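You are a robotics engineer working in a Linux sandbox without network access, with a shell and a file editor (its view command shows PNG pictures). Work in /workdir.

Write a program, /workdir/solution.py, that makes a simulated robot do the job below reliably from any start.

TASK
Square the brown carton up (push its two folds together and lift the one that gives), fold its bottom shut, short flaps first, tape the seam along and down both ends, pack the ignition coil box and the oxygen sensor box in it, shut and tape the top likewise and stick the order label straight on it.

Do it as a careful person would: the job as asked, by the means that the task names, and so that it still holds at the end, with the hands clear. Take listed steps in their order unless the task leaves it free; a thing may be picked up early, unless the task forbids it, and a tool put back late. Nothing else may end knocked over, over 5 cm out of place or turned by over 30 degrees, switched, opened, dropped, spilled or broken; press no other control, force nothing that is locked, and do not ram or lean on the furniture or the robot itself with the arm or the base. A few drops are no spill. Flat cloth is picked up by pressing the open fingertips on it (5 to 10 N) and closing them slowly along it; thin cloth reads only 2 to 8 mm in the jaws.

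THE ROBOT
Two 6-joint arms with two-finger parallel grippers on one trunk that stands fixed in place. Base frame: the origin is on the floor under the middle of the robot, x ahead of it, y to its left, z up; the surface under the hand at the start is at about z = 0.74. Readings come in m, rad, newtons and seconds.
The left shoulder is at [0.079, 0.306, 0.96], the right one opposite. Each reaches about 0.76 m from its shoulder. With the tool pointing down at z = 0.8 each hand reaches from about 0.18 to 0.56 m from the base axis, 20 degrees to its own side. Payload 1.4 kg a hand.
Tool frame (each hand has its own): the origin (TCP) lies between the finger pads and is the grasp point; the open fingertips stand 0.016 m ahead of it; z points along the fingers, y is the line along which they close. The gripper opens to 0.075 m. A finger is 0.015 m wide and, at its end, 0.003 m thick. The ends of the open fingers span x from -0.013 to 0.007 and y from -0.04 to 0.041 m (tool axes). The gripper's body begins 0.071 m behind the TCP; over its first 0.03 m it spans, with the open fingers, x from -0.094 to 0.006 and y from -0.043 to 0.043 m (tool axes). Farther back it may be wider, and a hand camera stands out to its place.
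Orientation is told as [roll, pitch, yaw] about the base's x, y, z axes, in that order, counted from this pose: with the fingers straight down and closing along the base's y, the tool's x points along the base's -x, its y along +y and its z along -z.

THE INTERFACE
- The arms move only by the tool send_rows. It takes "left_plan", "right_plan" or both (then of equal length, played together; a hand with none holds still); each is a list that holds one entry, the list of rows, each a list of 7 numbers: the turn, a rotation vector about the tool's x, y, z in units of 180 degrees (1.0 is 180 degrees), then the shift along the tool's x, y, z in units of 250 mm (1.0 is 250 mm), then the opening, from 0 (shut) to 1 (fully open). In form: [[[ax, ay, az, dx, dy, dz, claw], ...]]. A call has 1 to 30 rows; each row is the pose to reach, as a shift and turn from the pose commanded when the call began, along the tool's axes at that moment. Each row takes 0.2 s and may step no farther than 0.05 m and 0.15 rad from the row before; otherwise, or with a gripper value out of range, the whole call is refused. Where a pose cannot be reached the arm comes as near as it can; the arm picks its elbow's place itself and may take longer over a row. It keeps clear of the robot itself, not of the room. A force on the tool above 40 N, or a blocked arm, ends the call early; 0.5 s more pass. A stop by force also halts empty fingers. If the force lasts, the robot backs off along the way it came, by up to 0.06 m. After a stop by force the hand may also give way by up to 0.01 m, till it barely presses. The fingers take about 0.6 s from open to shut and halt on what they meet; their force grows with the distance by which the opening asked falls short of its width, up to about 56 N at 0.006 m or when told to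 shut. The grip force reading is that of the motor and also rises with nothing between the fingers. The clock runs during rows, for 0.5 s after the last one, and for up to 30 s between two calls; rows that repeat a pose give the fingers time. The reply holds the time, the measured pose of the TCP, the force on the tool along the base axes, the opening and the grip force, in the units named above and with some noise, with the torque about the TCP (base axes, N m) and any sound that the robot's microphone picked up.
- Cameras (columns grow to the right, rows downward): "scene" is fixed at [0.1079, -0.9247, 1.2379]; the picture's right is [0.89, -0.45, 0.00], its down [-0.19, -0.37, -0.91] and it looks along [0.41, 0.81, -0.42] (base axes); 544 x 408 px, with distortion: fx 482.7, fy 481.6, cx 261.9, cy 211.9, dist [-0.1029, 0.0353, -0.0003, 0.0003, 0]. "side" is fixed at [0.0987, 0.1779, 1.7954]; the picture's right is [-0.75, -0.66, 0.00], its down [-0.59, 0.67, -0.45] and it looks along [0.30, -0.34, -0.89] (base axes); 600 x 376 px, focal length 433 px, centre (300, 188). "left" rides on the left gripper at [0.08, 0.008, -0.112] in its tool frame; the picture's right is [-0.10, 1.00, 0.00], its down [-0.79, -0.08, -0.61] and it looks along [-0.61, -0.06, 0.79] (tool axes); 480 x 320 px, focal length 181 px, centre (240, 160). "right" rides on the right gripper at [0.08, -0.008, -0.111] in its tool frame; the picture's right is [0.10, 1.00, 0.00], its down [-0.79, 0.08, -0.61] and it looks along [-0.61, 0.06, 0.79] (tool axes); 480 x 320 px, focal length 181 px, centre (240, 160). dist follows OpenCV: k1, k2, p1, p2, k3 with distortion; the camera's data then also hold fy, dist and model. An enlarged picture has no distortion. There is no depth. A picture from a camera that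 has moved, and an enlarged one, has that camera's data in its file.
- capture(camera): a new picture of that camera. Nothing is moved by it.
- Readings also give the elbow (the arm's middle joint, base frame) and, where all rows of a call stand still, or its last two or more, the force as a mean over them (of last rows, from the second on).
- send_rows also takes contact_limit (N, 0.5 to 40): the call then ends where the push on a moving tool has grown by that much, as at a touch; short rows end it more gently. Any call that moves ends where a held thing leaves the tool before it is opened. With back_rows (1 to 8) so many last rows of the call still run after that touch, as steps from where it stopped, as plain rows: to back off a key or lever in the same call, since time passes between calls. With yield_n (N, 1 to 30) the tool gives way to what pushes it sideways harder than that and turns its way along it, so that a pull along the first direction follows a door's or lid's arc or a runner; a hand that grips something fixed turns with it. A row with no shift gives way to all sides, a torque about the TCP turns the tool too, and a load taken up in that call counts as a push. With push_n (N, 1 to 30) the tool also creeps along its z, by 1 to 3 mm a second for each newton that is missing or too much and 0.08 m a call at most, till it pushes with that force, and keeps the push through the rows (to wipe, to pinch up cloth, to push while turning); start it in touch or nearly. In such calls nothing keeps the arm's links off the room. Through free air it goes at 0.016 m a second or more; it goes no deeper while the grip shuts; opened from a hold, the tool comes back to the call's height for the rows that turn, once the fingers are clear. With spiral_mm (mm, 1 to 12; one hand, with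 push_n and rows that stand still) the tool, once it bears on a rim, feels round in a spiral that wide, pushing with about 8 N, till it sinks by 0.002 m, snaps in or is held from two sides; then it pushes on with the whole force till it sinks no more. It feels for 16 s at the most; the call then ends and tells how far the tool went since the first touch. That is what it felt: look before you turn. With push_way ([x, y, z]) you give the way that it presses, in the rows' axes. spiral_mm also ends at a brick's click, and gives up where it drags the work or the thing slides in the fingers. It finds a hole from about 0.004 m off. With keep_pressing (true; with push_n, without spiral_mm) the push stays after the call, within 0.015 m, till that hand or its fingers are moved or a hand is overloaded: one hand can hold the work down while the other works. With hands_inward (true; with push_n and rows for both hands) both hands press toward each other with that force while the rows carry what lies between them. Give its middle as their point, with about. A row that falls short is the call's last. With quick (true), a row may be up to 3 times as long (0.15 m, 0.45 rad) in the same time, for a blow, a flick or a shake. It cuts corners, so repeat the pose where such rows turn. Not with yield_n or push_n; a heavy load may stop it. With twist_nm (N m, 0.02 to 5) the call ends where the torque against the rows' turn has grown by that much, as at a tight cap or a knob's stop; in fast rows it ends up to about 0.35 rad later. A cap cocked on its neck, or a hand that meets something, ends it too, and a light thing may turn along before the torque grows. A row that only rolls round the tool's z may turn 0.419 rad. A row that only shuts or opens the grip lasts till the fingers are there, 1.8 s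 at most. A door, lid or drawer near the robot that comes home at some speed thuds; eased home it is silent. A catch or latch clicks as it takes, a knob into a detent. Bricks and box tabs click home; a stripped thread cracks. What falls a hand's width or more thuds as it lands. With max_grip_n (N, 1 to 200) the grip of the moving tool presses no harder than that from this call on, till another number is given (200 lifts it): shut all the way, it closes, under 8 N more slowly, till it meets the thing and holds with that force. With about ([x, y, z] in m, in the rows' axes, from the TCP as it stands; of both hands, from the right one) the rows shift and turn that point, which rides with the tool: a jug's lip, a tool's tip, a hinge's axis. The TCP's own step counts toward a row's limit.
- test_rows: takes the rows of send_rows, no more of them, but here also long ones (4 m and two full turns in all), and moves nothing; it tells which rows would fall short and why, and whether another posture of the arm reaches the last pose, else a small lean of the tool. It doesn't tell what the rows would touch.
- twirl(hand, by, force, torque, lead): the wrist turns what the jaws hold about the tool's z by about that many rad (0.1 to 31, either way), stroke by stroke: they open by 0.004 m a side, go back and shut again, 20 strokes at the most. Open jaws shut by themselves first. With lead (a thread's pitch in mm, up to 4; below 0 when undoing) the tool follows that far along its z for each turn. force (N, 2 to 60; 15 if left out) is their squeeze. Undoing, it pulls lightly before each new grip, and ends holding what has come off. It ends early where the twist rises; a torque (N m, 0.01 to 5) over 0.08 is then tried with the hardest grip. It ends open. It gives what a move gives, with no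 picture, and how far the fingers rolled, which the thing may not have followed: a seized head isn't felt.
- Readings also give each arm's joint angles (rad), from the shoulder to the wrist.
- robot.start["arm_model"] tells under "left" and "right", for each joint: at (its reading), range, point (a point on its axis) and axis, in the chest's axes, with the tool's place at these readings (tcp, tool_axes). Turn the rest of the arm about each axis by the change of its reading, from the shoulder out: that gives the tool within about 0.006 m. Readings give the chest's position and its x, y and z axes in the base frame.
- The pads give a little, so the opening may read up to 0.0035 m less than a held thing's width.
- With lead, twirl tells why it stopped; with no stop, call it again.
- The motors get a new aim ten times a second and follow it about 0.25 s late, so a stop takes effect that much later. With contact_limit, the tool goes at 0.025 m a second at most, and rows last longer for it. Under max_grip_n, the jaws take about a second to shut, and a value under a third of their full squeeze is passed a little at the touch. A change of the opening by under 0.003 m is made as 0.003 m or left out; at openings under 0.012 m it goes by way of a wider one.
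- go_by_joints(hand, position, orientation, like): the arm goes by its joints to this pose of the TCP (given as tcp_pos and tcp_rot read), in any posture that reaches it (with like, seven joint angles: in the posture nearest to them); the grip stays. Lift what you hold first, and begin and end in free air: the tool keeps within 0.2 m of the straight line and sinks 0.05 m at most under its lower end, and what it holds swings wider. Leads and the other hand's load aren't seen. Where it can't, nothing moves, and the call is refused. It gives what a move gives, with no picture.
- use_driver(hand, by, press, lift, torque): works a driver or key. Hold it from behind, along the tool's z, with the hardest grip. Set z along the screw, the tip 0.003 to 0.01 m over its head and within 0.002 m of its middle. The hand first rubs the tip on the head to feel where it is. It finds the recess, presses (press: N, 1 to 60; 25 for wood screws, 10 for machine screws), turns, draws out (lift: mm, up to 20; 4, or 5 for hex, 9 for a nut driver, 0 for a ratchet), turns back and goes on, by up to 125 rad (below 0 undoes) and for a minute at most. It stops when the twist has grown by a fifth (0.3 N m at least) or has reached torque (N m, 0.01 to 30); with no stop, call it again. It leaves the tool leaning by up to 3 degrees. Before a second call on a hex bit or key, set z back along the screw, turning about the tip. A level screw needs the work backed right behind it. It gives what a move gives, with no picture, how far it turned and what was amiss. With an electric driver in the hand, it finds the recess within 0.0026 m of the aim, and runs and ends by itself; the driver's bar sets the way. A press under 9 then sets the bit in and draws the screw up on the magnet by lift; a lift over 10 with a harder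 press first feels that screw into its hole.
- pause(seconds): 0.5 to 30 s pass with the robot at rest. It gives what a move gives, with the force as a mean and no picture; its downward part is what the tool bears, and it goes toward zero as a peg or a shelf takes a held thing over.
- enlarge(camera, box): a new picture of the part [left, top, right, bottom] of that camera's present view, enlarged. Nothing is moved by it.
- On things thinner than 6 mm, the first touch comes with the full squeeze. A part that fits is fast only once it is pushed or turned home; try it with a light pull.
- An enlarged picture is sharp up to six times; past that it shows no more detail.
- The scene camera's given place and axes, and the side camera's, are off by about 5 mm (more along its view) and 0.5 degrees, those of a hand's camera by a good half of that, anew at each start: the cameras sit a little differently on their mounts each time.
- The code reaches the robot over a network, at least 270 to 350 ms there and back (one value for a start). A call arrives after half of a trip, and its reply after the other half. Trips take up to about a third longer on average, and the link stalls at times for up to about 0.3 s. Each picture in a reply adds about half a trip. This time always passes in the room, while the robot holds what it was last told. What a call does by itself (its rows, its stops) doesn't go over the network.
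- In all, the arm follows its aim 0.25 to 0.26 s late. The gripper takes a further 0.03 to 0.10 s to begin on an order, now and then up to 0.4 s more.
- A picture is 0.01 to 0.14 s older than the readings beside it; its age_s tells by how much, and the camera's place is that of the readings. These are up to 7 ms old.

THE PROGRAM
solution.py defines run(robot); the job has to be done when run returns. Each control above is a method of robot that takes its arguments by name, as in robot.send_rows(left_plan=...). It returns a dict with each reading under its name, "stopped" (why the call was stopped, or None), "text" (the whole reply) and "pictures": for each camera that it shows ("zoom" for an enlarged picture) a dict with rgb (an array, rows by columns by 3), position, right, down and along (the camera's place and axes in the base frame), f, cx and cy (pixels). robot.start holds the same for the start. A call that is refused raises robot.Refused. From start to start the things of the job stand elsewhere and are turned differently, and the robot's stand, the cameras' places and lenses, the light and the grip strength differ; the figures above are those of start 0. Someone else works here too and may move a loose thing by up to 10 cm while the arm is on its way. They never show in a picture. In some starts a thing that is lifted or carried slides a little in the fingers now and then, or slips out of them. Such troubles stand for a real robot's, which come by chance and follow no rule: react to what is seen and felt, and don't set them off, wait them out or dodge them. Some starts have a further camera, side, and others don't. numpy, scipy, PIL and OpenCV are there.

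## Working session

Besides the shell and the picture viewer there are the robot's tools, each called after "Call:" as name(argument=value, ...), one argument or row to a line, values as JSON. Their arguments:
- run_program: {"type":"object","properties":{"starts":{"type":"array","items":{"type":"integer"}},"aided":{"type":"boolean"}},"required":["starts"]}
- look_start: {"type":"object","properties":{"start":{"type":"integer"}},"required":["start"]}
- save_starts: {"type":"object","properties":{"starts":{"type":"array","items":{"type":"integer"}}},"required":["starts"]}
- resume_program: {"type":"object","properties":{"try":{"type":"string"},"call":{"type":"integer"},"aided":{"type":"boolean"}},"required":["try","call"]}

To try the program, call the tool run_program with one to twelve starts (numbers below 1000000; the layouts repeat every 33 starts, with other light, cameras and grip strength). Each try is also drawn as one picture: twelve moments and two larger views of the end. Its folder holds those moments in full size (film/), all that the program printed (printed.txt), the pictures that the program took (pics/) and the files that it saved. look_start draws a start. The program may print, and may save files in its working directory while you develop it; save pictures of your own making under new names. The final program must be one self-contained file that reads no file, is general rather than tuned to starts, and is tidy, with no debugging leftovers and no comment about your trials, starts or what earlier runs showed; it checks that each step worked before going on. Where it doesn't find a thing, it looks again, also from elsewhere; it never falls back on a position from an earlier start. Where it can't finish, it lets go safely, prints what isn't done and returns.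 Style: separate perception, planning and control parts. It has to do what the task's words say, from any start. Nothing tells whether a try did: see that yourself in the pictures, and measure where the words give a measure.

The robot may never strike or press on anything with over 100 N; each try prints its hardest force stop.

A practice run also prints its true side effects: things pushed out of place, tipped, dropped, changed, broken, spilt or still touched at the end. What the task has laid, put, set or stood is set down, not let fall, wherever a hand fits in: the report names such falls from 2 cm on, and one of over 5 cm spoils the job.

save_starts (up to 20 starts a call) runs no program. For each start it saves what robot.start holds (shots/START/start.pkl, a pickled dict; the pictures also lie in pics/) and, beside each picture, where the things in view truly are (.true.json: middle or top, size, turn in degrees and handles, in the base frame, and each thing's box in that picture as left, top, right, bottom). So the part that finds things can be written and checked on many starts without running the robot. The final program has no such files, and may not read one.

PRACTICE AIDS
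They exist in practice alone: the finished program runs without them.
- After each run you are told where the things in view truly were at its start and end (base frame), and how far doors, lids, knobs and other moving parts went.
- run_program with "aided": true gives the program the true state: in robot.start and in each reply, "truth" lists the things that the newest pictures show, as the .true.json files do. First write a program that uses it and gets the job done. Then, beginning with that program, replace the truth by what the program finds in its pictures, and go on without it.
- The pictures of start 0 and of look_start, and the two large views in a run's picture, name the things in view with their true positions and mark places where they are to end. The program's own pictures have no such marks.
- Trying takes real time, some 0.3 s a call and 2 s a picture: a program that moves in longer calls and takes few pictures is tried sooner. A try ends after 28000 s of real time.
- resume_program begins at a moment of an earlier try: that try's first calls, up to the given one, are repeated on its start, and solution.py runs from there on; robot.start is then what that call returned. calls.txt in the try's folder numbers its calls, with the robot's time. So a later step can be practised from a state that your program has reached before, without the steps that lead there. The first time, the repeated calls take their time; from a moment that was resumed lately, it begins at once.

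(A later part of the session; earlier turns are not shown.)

```bash
cd /workdir && ls && wc -l src/*.py exp/*.py && cat tools/batch.sh tools/build.sh tools/drygun.py
```

```text
__pycache__
exp
old
pics
runs
shots
solution.py
src
start0
tools
view
   176 src/a_geom.py
   340 src/b_things.py
   479 src/c_vision.py
   214 src/d_plan.py
   244 src/d_strokes.py
   150 src/e_control.py
   592 src/f_job.py
     2 exp/a.py
   146 exp/dev.py
    35 exp/drop.py
    10 exp/force.py
  2388 total
#!/bin/bash
cd /workdir; tools/build.sh 'RETRY=True; cv2.setNumThreads(1); LIMIT=3600' $1; sed -i 's/self.patience = \[\], 24/self.patience = [], 7/' solution.py; grep -c "patience = \[\], 7" solution.py; python3 -m pyflakes solution.py 2>/dev/null | grep -v "imported but\|redefinition" | head; date
#!/bin/bash
# build.sh 'python config lines' [exp file]
cd /workdir; (cat src/*.py exp/dev.py; [ -n "$2" ] && cat exp/$2.py; echo "$1") > solution.py; python3 -m py_compile solution.py
import sys; seeds=sys.argv[1:]; sys.argv=sys.argv[:1]; __name__='x'
exec(open('/workdir/tools/dry.py').read())
for seed in range(int(seeds[0]),int(seeds[1])):
    rng=np.random.default_rng(seed); n=seed%33; m,job=make(n); g=job.gun
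    job.on_table=[t for t in job.on_table if t not in job.items]
    job.carton.stance=1; job.carton.state=vec(job.spot[0],-.105,rad(52),1.57,.8,1.57,.8,1.57)
    while True:
        g.state=vec(rng.uniform(.38,.66),rng.uniform(-.72,-.3),rng.uniform(-3.14,3.14),*Gun.STANCES[[3,1,2,0,1,0][seed%6]])
        if all((b.distance(apply(g.frame,g.balls[:,:3]))-g.balls[:,3]).min()>0 for b in job.blocks(g)): break
    s='%d %s %s '%(seed,mm(g.state[:2]),dg(g.state[2:])); STAT.clear(); t0=time.time()
    try: job.right_gun(); job.gun_ready(g.frame,.03) or job.park_gun()
    except Setback as e: s+='FAIL %s %s'%(e,[(x.name,x.lineno) for x in traceback.extract_tb(e.__traceback__)][1:4])
    print(s,getattr(m,'hops',''),m.calls,bad(STAT),'%.0fs'%(time.time()-t0),flush=True)
```

```bash
cd /workdir && cat src/a_geom.py src/b_things.py
```

```text
import contextlib
import itertools
import math

import numpy as np
import cv2
from scipy.spatial.transform import Rotation
from scipy.linalg import block_diag
from scipy.spatial.distance import cdist

DOWN = np.diag([-1.0, 1.0, -1.0])
X, Y, Z = np.eye(3)
rad = math.radians


def vec(*a):
    return np.array(a, float)


def unit(v):
    v = np.asarray(v, float)
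    return v / np.linalg.norm(v)


def rot(axis, angle):
    return Rotation.from_rotvec(unit(axis) * angle).as_matrix()


def rotvec(R):
    return Rotation.from_matrix(R).as_rotvec()


def from_rotvec(v):
    return Rotation.from_rotvec(v).as_matrix()


def wrap(a, period=2 * math.pi):
    return (a + period / 2) % period - period / 2


def pose(R, p):
    T = np.eye(4)
    T[:3, :3] = R
    T[:3, 3] = p
    return T


def inv(T):
    return pose(T[:3, :3].T, -T[:3, :3].T @ T[:3, 3])


def apply(T, P):
    return np.asarray(P, float) @ T[:3, :3].T + T[:3, 3]


def moved_balls(T, balls):
    return np.c_[apply(T, balls[:, :3]), balls[:, 3]]


def shifted(T, d):
    return pose(T[:3, :3], T[:3, 3] + np.asarray(d, float))


def nudged(T, twist):
    return pose(from_rotvec(twist[3:]) @ T[:3, :3], T[:3, 3] + twist[:3])


def blend(A, B, s):
    R = A[:3, :3] @ from_rotvec(s * rotvec(A[:3, :3].T @ B[:3, :3]))
    return pose(R, A[:3, 3] * (1 - s) + B[:3, 3] * s)


def gap(A, B):
    return (np.linalg.norm(A[:3, 3] - B[:3, 3]),
            np.linalg.norm(rotvec(A[:3, :3].T @ B[:3, :3])))


def near(A, B, shift, degrees):
    return np.all(np.less(gap(A, B), (shift, rad(degrees))))


def tool_axes(z, x_hint):
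    """Tool orientation with the fingers along z and the camera's side towards x_hint."""
    z = unit(z)
    x = unit(np.asarray(x_hint, float) - z * np.dot(x_hint, z))
    return np.column_stack([x, np.cross(z, x), z])


def from_rpy(rpy):
    return Rotation.from_euler('xyz', rpy).as_matrix() @ DOWN


def to_rpy(R):
    return Rotation.from_matrix(R @ DOWN.T).as_euler('xyz')


class Kinematics:
    """Closed-form kinematics of one arm; its measures come from the robot's own arm model."""
    USED = [0, 1, 3, 4, 5, 6]

    def __init__(self, model, chest):
        at = np.array(model['at'])[self.USED]
        point = np.array(model['point'])[self.USED] + chest
        self.range = np.array(model['range'])[self.USED]
        self.mirror = float(np.sign(model['axis'][0][2]))
        self.base = vec(point[0][0], point[0][1], point[1][2])
        self.offset = np.linalg.norm((point[1] - point[0])[:2])
        self.upper = np.linalg.norm(point[2] - point[1])
        self.fore = np.linalg.norm(point[3] - point[2])
        plane = rot(Z, self.mirror * at[0])
        fore = plane.T @ (point[3] - point[2])
        self.fore_angle = math.atan2(fore[0], fore[2]) - at[1] - at[2]
        self.range[2, 0] = 0.2 - self.fore_angle
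        pitch = at[1] + at[2] + at[3]
        link = plane @ vec(math.sin(pitch), 0, math.cos(pitch))
        self.link = float(np.dot(point[4] - point[3], link))
        centre = point[3] + link * self.link
        self.tool = np.array(model['tool_axes']) @ (np.array(model['tcp']) + chest - centre)

    def chain(self, q):
        """Shoulder, elbow, wrist and wrist centre, the tool's axes and the TCP, for one posture or many."""
        q = np.asarray(q)
        yaw, pitch = self.mirror * q[..., 0], q[..., 1:4].sum(-1)
        out = np.stack([np.cos(yaw), np.sin(yaw), 0 * yaw], -1)
        points = [self.base + out * self.offset]
        for length, a in ((self.upper, q[..., 1]), (self.fore, q[..., 1] + q[..., 2] + self.fore_angle), (self.link, pitch)):
            points.append(points[-1] + length * (out * np.sin(a)[..., None] + Z * np.cos(a)[..., None]))
        wrist = Rotation.from_euler('ZYX', np.stack([yaw, pitch - math.pi, self.mirror * (math.pi / 2 - q[..., 4])], -1))
        R = wrist.as_matrix() @ DOWN @ Rotation.from_rotvec(self.mirror * q[..., 5:6] * Z).as_matrix()
        return points, R, points[-1] + R @ self.tool

    def fk(self, q):
        return pose(*self.chain(q)[1:])

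    def ik(self, T):
        """Joint angles for a tool pose, and their least distance from a limit (below 0: out of reach)."""
        R = T[:3, :3]
        w = T[:3, 3] - R @ self.tool - self.base
        yaw = math.atan2(w[1], w[0])
        c, s = math.cos(yaw), math.sin(yaw)
        M = np.array([[c, s, 0], [-s, c, 0], [0, 0, 1]]) @ R
        zx, zy, zz = M[:, 2]
        bend = math.asin(max(-1, min(1, zy)))
        pitch = math.atan2(zx, zz) % (2 * math.pi)
        x0 = vec(math.cos(pitch), 0, -math.sin(pitch))
        roll = math.atan2(-np.dot(x0, M[:, 1]), np.dot(x0, M[:, 0]))
        r = math.hypot(w[0], w[1]) - self.offset - self.link * math.sin(pitch)
        h = w[2] - self.link * math.cos(pitch)
        d = math.hypot(r, h)
        cosine = (d * d - self.upper ** 2 - self.fore ** 2) / (2 * self.upper * self.fore)
        elbow = math.acos(max(-1, min(1, cosine)))
        shoulder = math.atan2(r, h) - math.atan2(self.fore * math.sin(elbow), self.upper + self.fore * math.cos(elbow))
        q = vec(self.mirror * yaw, shoulder, elbow - self.fore_angle, 0, math.pi / 2 - self.mirror * bend, self.mirror * roll)
        q[3] = wrap(pitch - q[1] - q[2])
        return q, self.margins(q).min() - max(0, cosine - 1)

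    def margins(self, q):
        """The joints' distances from their limits; for the stretched elbow, the reach that is left in decimetres."""
        low = q - self.range[:, 0]
        low[2] = 10 * (self.upper + self.fore) * (math.cos(0.1) - math.cos(max(q[2] + self.fore_angle, 0) / 2))
        return np.minimum(low, self.range[:, 1] - q)

    def jacobian(self, q, at=None):
        """Rows: the shift of a point on the tool (else the TCP) and the tool's turn, for a small turn of each joint."""
        points, R, tcp = self.chain(q)
        plane = rot(Z, self.mirror * q[0])
        bend_axis = -self.mirror * plane @ rot(Y, q[1] + q[2] + q[3] - math.pi) @ X
        axes = np.array([self.mirror * Z, plane[:, 1], plane[:, 1], plane[:, 1], bend_axis, self.mirror * R[:, 2]])
        return np.hstack([np.cross(axes, (tcp if at is None else at) - [self.base, *points, points[3]]), axes]).T

    def weight(self, q):
        """The torque of the arm's own weight at each joint."""
        (shoulder, elbow, wrist, centre), R, tcp = self.chain(q)
        middles = np.array([(shoulder + elbow) / 2, (elbow + wrist) / 2, (wrist + centre) / 2, centre, tcp + R @ (-0.035, 0, -0.09)])
        forces = np.outer((1.4, 1.0, 0.45, 0.4, 0.7), -9.81 * Z)
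        return np.tril(np.hstack([forces, np.cross(middles - tcp, forces)]) @ self.jacobian(q), 1).sum(0)


TABLE = 0.74


def flat_pose(x, y, yaw, z=TABLE):
    return pose(rot(Z, yaw), (x, y, z))


def yaw_of(T):
    return math.atan2(T[1, 0], T[0, 0])


def grasp_at(point, lean, turned=False):
    """The tool's pose in a thing's frame: jaws across it, and fingers that lean toward the camera's side."""
    return pose(rot(Z, math.pi * turned) @ rot(Y, -rad(lean)) @ tool_axes(-Z, X), point)


class Prism:
    """A convex part of one colour: an outline in x and y, between two heights."""

    def __init__(self, outline, low, high, colour):
        ring, n = np.array(outline, float), len(outline)
        self.colour = colour
        self.corners = np.vstack([np.c_[ring, np.full(n, z)] for z in (low, high)])
        side = np.roll(ring, -1, 0) - ring
        normals = np.c_[side[:, 1], -side[:, 0], np.zeros(n)] / np.linalg.norm(side, axis=1)[:, None]
        self.normals = np.vstack([normals, -Z, Z])
        self.offsets = np.r_[(normals[:, :2] * ring).sum(1), -low, high]
        self.edges = [e for i in range(n) for e in ((i, (i + 1) % n, i, n), (n + i, n + (i + 1) % n, i, n + 1), (i, n + i, (i - 1) % n, i))]

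    def hit(self, origin, rays):
        """The distance at which each ray enters the part, and the normal there."""
        slope = rays @ self.normals.T
        with np.errstate(divide='ignore', invalid='ignore'):
            t = (self.offsets - self.normals @ origin) / slope
        near = np.where(slope < 0, t, -np.inf)
        enter, leave = near.max(1), np.where(slope >= 0, t, np.inf).min(1)
        return np.where((enter < leave) & (enter > 0), enter, np.inf), self.normals[near.argmax(1)]


def slab(x, y, z, colour):
    return Prism([(x[0], y[0]), (x[1], y[0]), (x[1], y[1]), (x[0], y[1])], *z, colour)


def disc(centre, radius, z, colour):
    a = np.arange(20) * math.pi / 10
    return Prism(np.c_[np.cos(a), np.sin(a)] * radius * 1.008 + centre[:2], *z, colour)


def both(a):
    return -a, a


class Block:
    """A box that the arms have to keep clear of, and that hides what is behind it."""

    def __init__(self, T, low, high):
        low, high = vec(*low), vec(*high)
        self.T, self.half = pose(T[:3, :3], apply(T, (low + high) / 2)), (high - low) / 2

    def distance(self, P):
        d = np.abs((P - self.T[:3, 3]) @ self.T[:3, :3]) - self.half
        return np.linalg.norm(np.maximum(d, 0), axis=-1) + np.minimum(d.max(-1), 0)

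    def depth(self, eye, rays):
        return slab(*map(both, self.half), 'grey').hit(apply(inv(self.T), eye), rays @ self.T[:3, :3])[0]


TRUNK = [Block(np.eye(4), (-0.3, -0.43, 0.79), (0.17, 0.43, 0.856)), Block(np.eye(4), (-0.09, -0.04, 0), (-0.01, 0.04, 1.6))]


class Thing:
    """Parts at a place on the table; the state begins with x, y and yaw."""
    yaws, play, home = range(-75, 76, 15), (), None

    def __init__(self, name, parts, state=(0, 0, 0)):
        self.name, self.parts, self.state = name, parts, vec(*state)

    def poses(self, state):
        return [flat_pose(*state)] * len(self.parts)

    def spread(self, shift, turn):
        return [shift, shift, turn]

    def shapes(self):
        return [self.state]

    @property
    def frame(self):
        return flat_pose(*self.state[:3])

    def put(self, T):
        self.state = np.r_[T[:2, 3], yaw_of(T), self.state[3:]]

    def note_home(self):
        self.home = self.state if self.home is None else self.home

    def corners(self):
        return [apply(T, part.corners) for T, part in zip(self.poses(self.state), self.parts)]

    def patch(self):
        """The corners of what shows as one patch of the first part's colour."""
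        return self.corners()[0]

    def agrees(self, found, sought):
        """Whether enough was found of each part's outline."""
        return found.sum() > 0.5 * sought.sum() + 3

    def grasp(self, point, lean, turned):
        return grasp_at(point, lean, turned)

    def part_blocks(self):
        return [Block(T, part.corners.min(0), part.corners.max(0)) for T, part in zip(self.poses(self.state), self.parts)]

    def blocks(self):
        P = apply(inv(self.frame), np.vstack(self.corners()))
        return [Block(self.frame, P.min(0) * (1, 1, 0), P.max(0))]


class Item(Thing):
    LEAN = 10
    yaws = range(-90, 90, 15)

    def __init__(self, name, size, colour, weight):
        super().__init__(name, [slab(both(size[0] / 2), both(size[1] / 2), (0, size[2]), colour)])
        self.size, self.width, self.weight, self.squeeze = size, size[1], weight, 25
        self.middle, self.handle = vec(0, 0, size[2] / 2), vec(0, 0, size[2] - 0.009)
        self.ends = [vec(x, 0, size[2]) for x in both(size[0] / 2 - 0.008)]
        self.balls = np.array([(x, 0, size[2] / 2, 0.62 * size[1]) for x in np.linspace(*both(size[0] / 2 - 0.018), 5)])


class Gun(Thing):
    """The tape gun, with the nose along x; the state ends with its roll and pitch, which are 0 while it lies on its plate."""
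    ROLL, ROLLER, HANDLE = vec(0.035, 0.0075, 0.029), vec(0.141, -0.051, 0.029), vec(-0.055, -0.0192, 0.029)
    BALLS = np.array([(*ROLL, 0.06), (0.1, -0.02, 0.029, 0.04), (0.138, -0.045, 0.029, 0.033)]
                     + [(x, -0.0192, 0.029, 0.023) for x in (-0.06, -0.1, -0.14)])
    STANCES = FLAT, ON_TAIL, ON_NOSE, UPSIDE_DOWN = np.radians(((0, 0), (-90, -22), (-90, 48), (-180, -4)))
    yaws, weight, squeeze, middle = range(-180, 180, 15), 4.7, 200, vec(0.02, 0, 0.029)

    def __init__(self):
        core, roll = disc(self.ROLL, 0.038, (0.003, 0.055), 'red'), disc(self.ROLL, 0.055, (0.005, 0.053), 'brown')
        handle = slab((-0.156, -0.026), (-0.0297, -0.0087), (0.0125, 0.0455), 'red')
        plate = Prism([(-0.038, -0.033), (0.141, -0.052), (0.146, -0.046), (0.068, 0.024), (-0.038, 0.024)], 0, 0.002, 'grey')
        super().__init__('tape gun', [core, roll, handle, plate], [0] * 5)

    def rolled(self, stance):
        R = rot(Y, stance[1]) @ rot(X, stance[0])
        return pose(R, vec(*self.ROLL[:2], np.abs(R[1]) @ (0, 0.029, 0.055)) - R @ self.ROLL)

    def poses(self, state):
        return [flat_pose(*state[:3]) @ self.rolled(state[3:])] * len(self.parts)

    def put(self, T):
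        """Moves the frame to T, where the gun settles in the nearest stance."""
        body = T @ self.rolled(self.state[3:])
        place = flat_pose(*(apply(body, self.ROLL) - rot(Z, yaw_of(body)) @ self.ROLL)[:2], yaw_of(body))
        self.state = np.r_[place[:2, 3], yaw_of(place), min(self.STANCES, key=lambda stance: gap(place @ self.rolled(stance), body)[1])]

    def spread(self, shift, turn):
        return [shift, shift, turn, 0, turn * (self.quarter_turns == 1)]

    def shapes(self):
        return [self.state] if self.home is None else [np.r_[self.state[:3], stance] for stance in self.STANCES]

    def patch(self):
        return self.corners()[2 if self.quarter_turns else 0]

    def agrees(self, found, sought):
        return super().agrees(found, sought) and found[2] >= 0.35 * sought[2]

    def grasp(self, point, lean, turned):
        """None where a finger's back or the camera would meet the roll."""
        if (lean < 0 if turned else lean > -30):
            return nudged(grasp_at(point, lean, turned), np.r_[0, 0, 0, Y * self.state[4]])

    @property
    def width(self):
        return 0.034 if self.quarter_turns == 1 else 0.022

    @property
    def quarter_turns(self):
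        """0 on its plate, 1 on the edge of its roll, 2 upside down."""
        return round(abs(self.state[3]) / (math.pi / 2))

    @property
    def handle(self):
        return apply(self.rolled(self.state[3:]), self.HANDLE - 0.016 * X * bool(self.quarter_turns))

    @property
    def ends(self):
        return [] if self.quarter_turns == 1 else [self.handle - 0.075 * X]

    @property
    def balls(self):
        return moved_balls(self.rolled(self.state[3:]), self.BALLS)


class Feeder(Thing):
    """The label, whose near end juts out, and the feeder on which it lies."""
    HEIGHT, blocks = 0.075, Thing.part_blocks

    def __init__(self):
        super().__init__('order label', [label_part(self.HEIGHT), slab((-0.018, 0.092), both(0.06), (0, self.HEIGHT - 0.001), 'grey')])


def label_part(height):
    return slab(both(0.05), both(0.032), (height, height + 0.0004), 'white')


class Label(Thing):
    """The label on the carton; rise is the slope toward its near end while the jaws still hold that."""
    rise = 0

    def __init__(self):
        super().__init__('order label', [label_part(0)])

    def poses(self, state):
        return [flat_pose(*state, TABLE + HEIGHT + BOARD + 0.04 * self.rise) @ pose(rot(Y, self.rise), 0)]

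    @property
    def frame(self):
        return flat_pose(*self.state, TABLE + HEIGHT + BOARD)


class Held(Thing):
    """A hand's load; the state is its shift and turn about the TCP."""
    SLIP = vec(0.002, 0, 0.002, 0, rad(4), 0)

    def __init__(self, hand):
        super().__init__(hand.load.name, hand.load.parts, [0] * 6)
        self.hand, self.tool = hand, hand.pose
        slip = np.kron(np.eye(2), self.tool[:3, :3]) * self.SLIP
        self.slip = slip @ slip.T

    def poses(self, state):
        return [nudged(self.tool, state) @ inv(self.hand.grasp)] * len(self.parts)

    @property
    def seat(self):
        return inv(self.poses(self.state)[0]) @ self.hand.pose


class Leaflet(Thing):
    """A sheet that leans back from the middle of its lower edge."""
    LEAN = pose(rot(Y, rad(30)), 0)
    yaws = range(-30, 31, 10)

    def __init__(self):
        super().__init__('leaflet', [slab((0, 0.001), both(0.21), (0, 0.305), 'white')])

    def poses(self, state):
        return [flat_pose(*state) @ self.LEAN]

    def blocks(self):
        return [Block(self.frame @ self.LEAN, (0, -0.21, 0), (0.1, 0.21, 0.305))]


LENGTH, WIDTH, HEIGHT, FLAP, BOARD = 0.21, 0.15, 0.101, 0.075, 0.0035
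FRONT, RIGHT, BACK, LEFT = range(4)


def panels(opening, first, second):
    """Poses of the four walls and of the flaps at both ends, about the middle of the tube, whose axis is z.

    The long walls run along y. In a wall's frame y points outward; in a flap's frame z runs from its crease.
    """
    across = vec(math.sin(opening), -math.cos(opening), 0) * WIDTH / 2
    folds = [-across + Y * LENGTH / 2, -across - Y * LENGTH / 2, across - Y * LENGTH / 2, across + Y * LENGTH / 2]
    walls, flaps = [], [[], []]
    for i in range(4):
        along = unit(folds[i] - folds[(i + 1) % 4])
        out = np.cross(Z, along)
        walls.append(pose(np.column_stack([along, out, Z]), (folds[i] + folds[(i + 1) % 4]) / 2 + out * BOARD / 2))
        for end, sign, angles in ((0, 1, first), (1, -1, second)):
            c, s = math.cos(angles[i]), math.sin(angles[i])
            hinge = np.array([[sign, 0, 0], [0, c, -s], [0, sign * s, sign * c]])
            flaps[end].append(walls[i] @ pose(hinge, Z * sign * (HEIGHT / 2 - BOARD * (i % 2))))
    return walls + flaps[0] + flaps[1]


class Carton(Thing):
    """State: x, y, yaw, the tube's opening angle, and the angles of the front, right, back and left flap at work."""
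    LYING, BOTTOM_UP, ON_SIDE, UPRIGHT = range(4)
    LOOSE = 0.2
    yaws = range(-75, 91, 15)

    def __init__(self):
        spans = [LENGTH / 2, WIDTH / 2] * 2
        walls = [slab(both(w), both(BOARD / 2), both(HEIGHT / 2 - BOARD * (i % 2)), 'brown') for i, w in enumerate(spans)]
        flaps = [slab(both(w - 0.003), both(BOARD / 2), (0, FLAP), 'brown') for w in spans]
        super().__init__('carton', walls + flaps * 2, (0, 0, 0, rad(2), 0, 0, 0, 0))
        self.stance, self.former, self.taped = self.LYING, None, False

    def expect(self, stance, place):
        self.former = self.stance, self.taped, self.state
        self.put(place)
        self.stance, self.taped, self.state[4:] = stance, False, 0

    def body(self, state):
        """The frame of the tube; the flaps at work are at its +z end."""
        if self.stance in (self.LYING, self.ON_SIDE):
            middle = vec(0, -WIDTH / 2 * (math.cos(state[3]) - 1), BOARD + WIDTH / 2 * math.sin(state[3]))
            return flat_pose(*state[:3]) @ pose(np.column_stack([Z, Y, -X]), middle)
        return flat_pose(*state[:3], TABLE + HEIGHT / 2 + (FLAP if self.stance == self.BOTTOM_UP else BOARD / 2))

    def poses(self, state):
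        body = self.body(state)
        return [body @ T for T in panels(state[3], state[4:], [math.pi / 2 * (self.stance >= self.ON_SIDE)] * 4)]

    def spread(self, shift, turn, opening=0.0, flaps=(0, 0, 0, 0)):
        return [shift, shift, turn, opening, *flaps]

    @property
    def play(self):
        """How far the opening and the flaps may have changed unseen."""
        return 0.1, [self.LOOSE * (self.stance in (self.BOTTOM_UP, self.UPRIGHT) and not self.taped)] * 4

    def shapes(self):
        openings = [a for a in (2, 25, 45, 65, 85) if self.stance == self.LYING and abs(a - self.opening) > 8]
        return [self.state] + [np.r_[self.state[:3], rad(a), self.state[4:]] for a in openings]

    def patch(self):
        return np.vstack(self.corners())

    @property
    def opening(self):
        return math.degrees(self.state[3])

    @property
    def flaps(self):
        return np.degrees(self.state[4:])

    @property
    def top(self):
        return self.body(self.state) @ pose(np.eye(3), Z * HEIGHT / 2)

    def crease(self, side):
        """The frame at the middle of a flap's crease, with x pointing into the tube."""
        return self.poses(self.state)[side] @ pose(rot(Z, -math.pi / 2), Z * (HEIGHT / 2 - BOARD * (side % 2)))
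```

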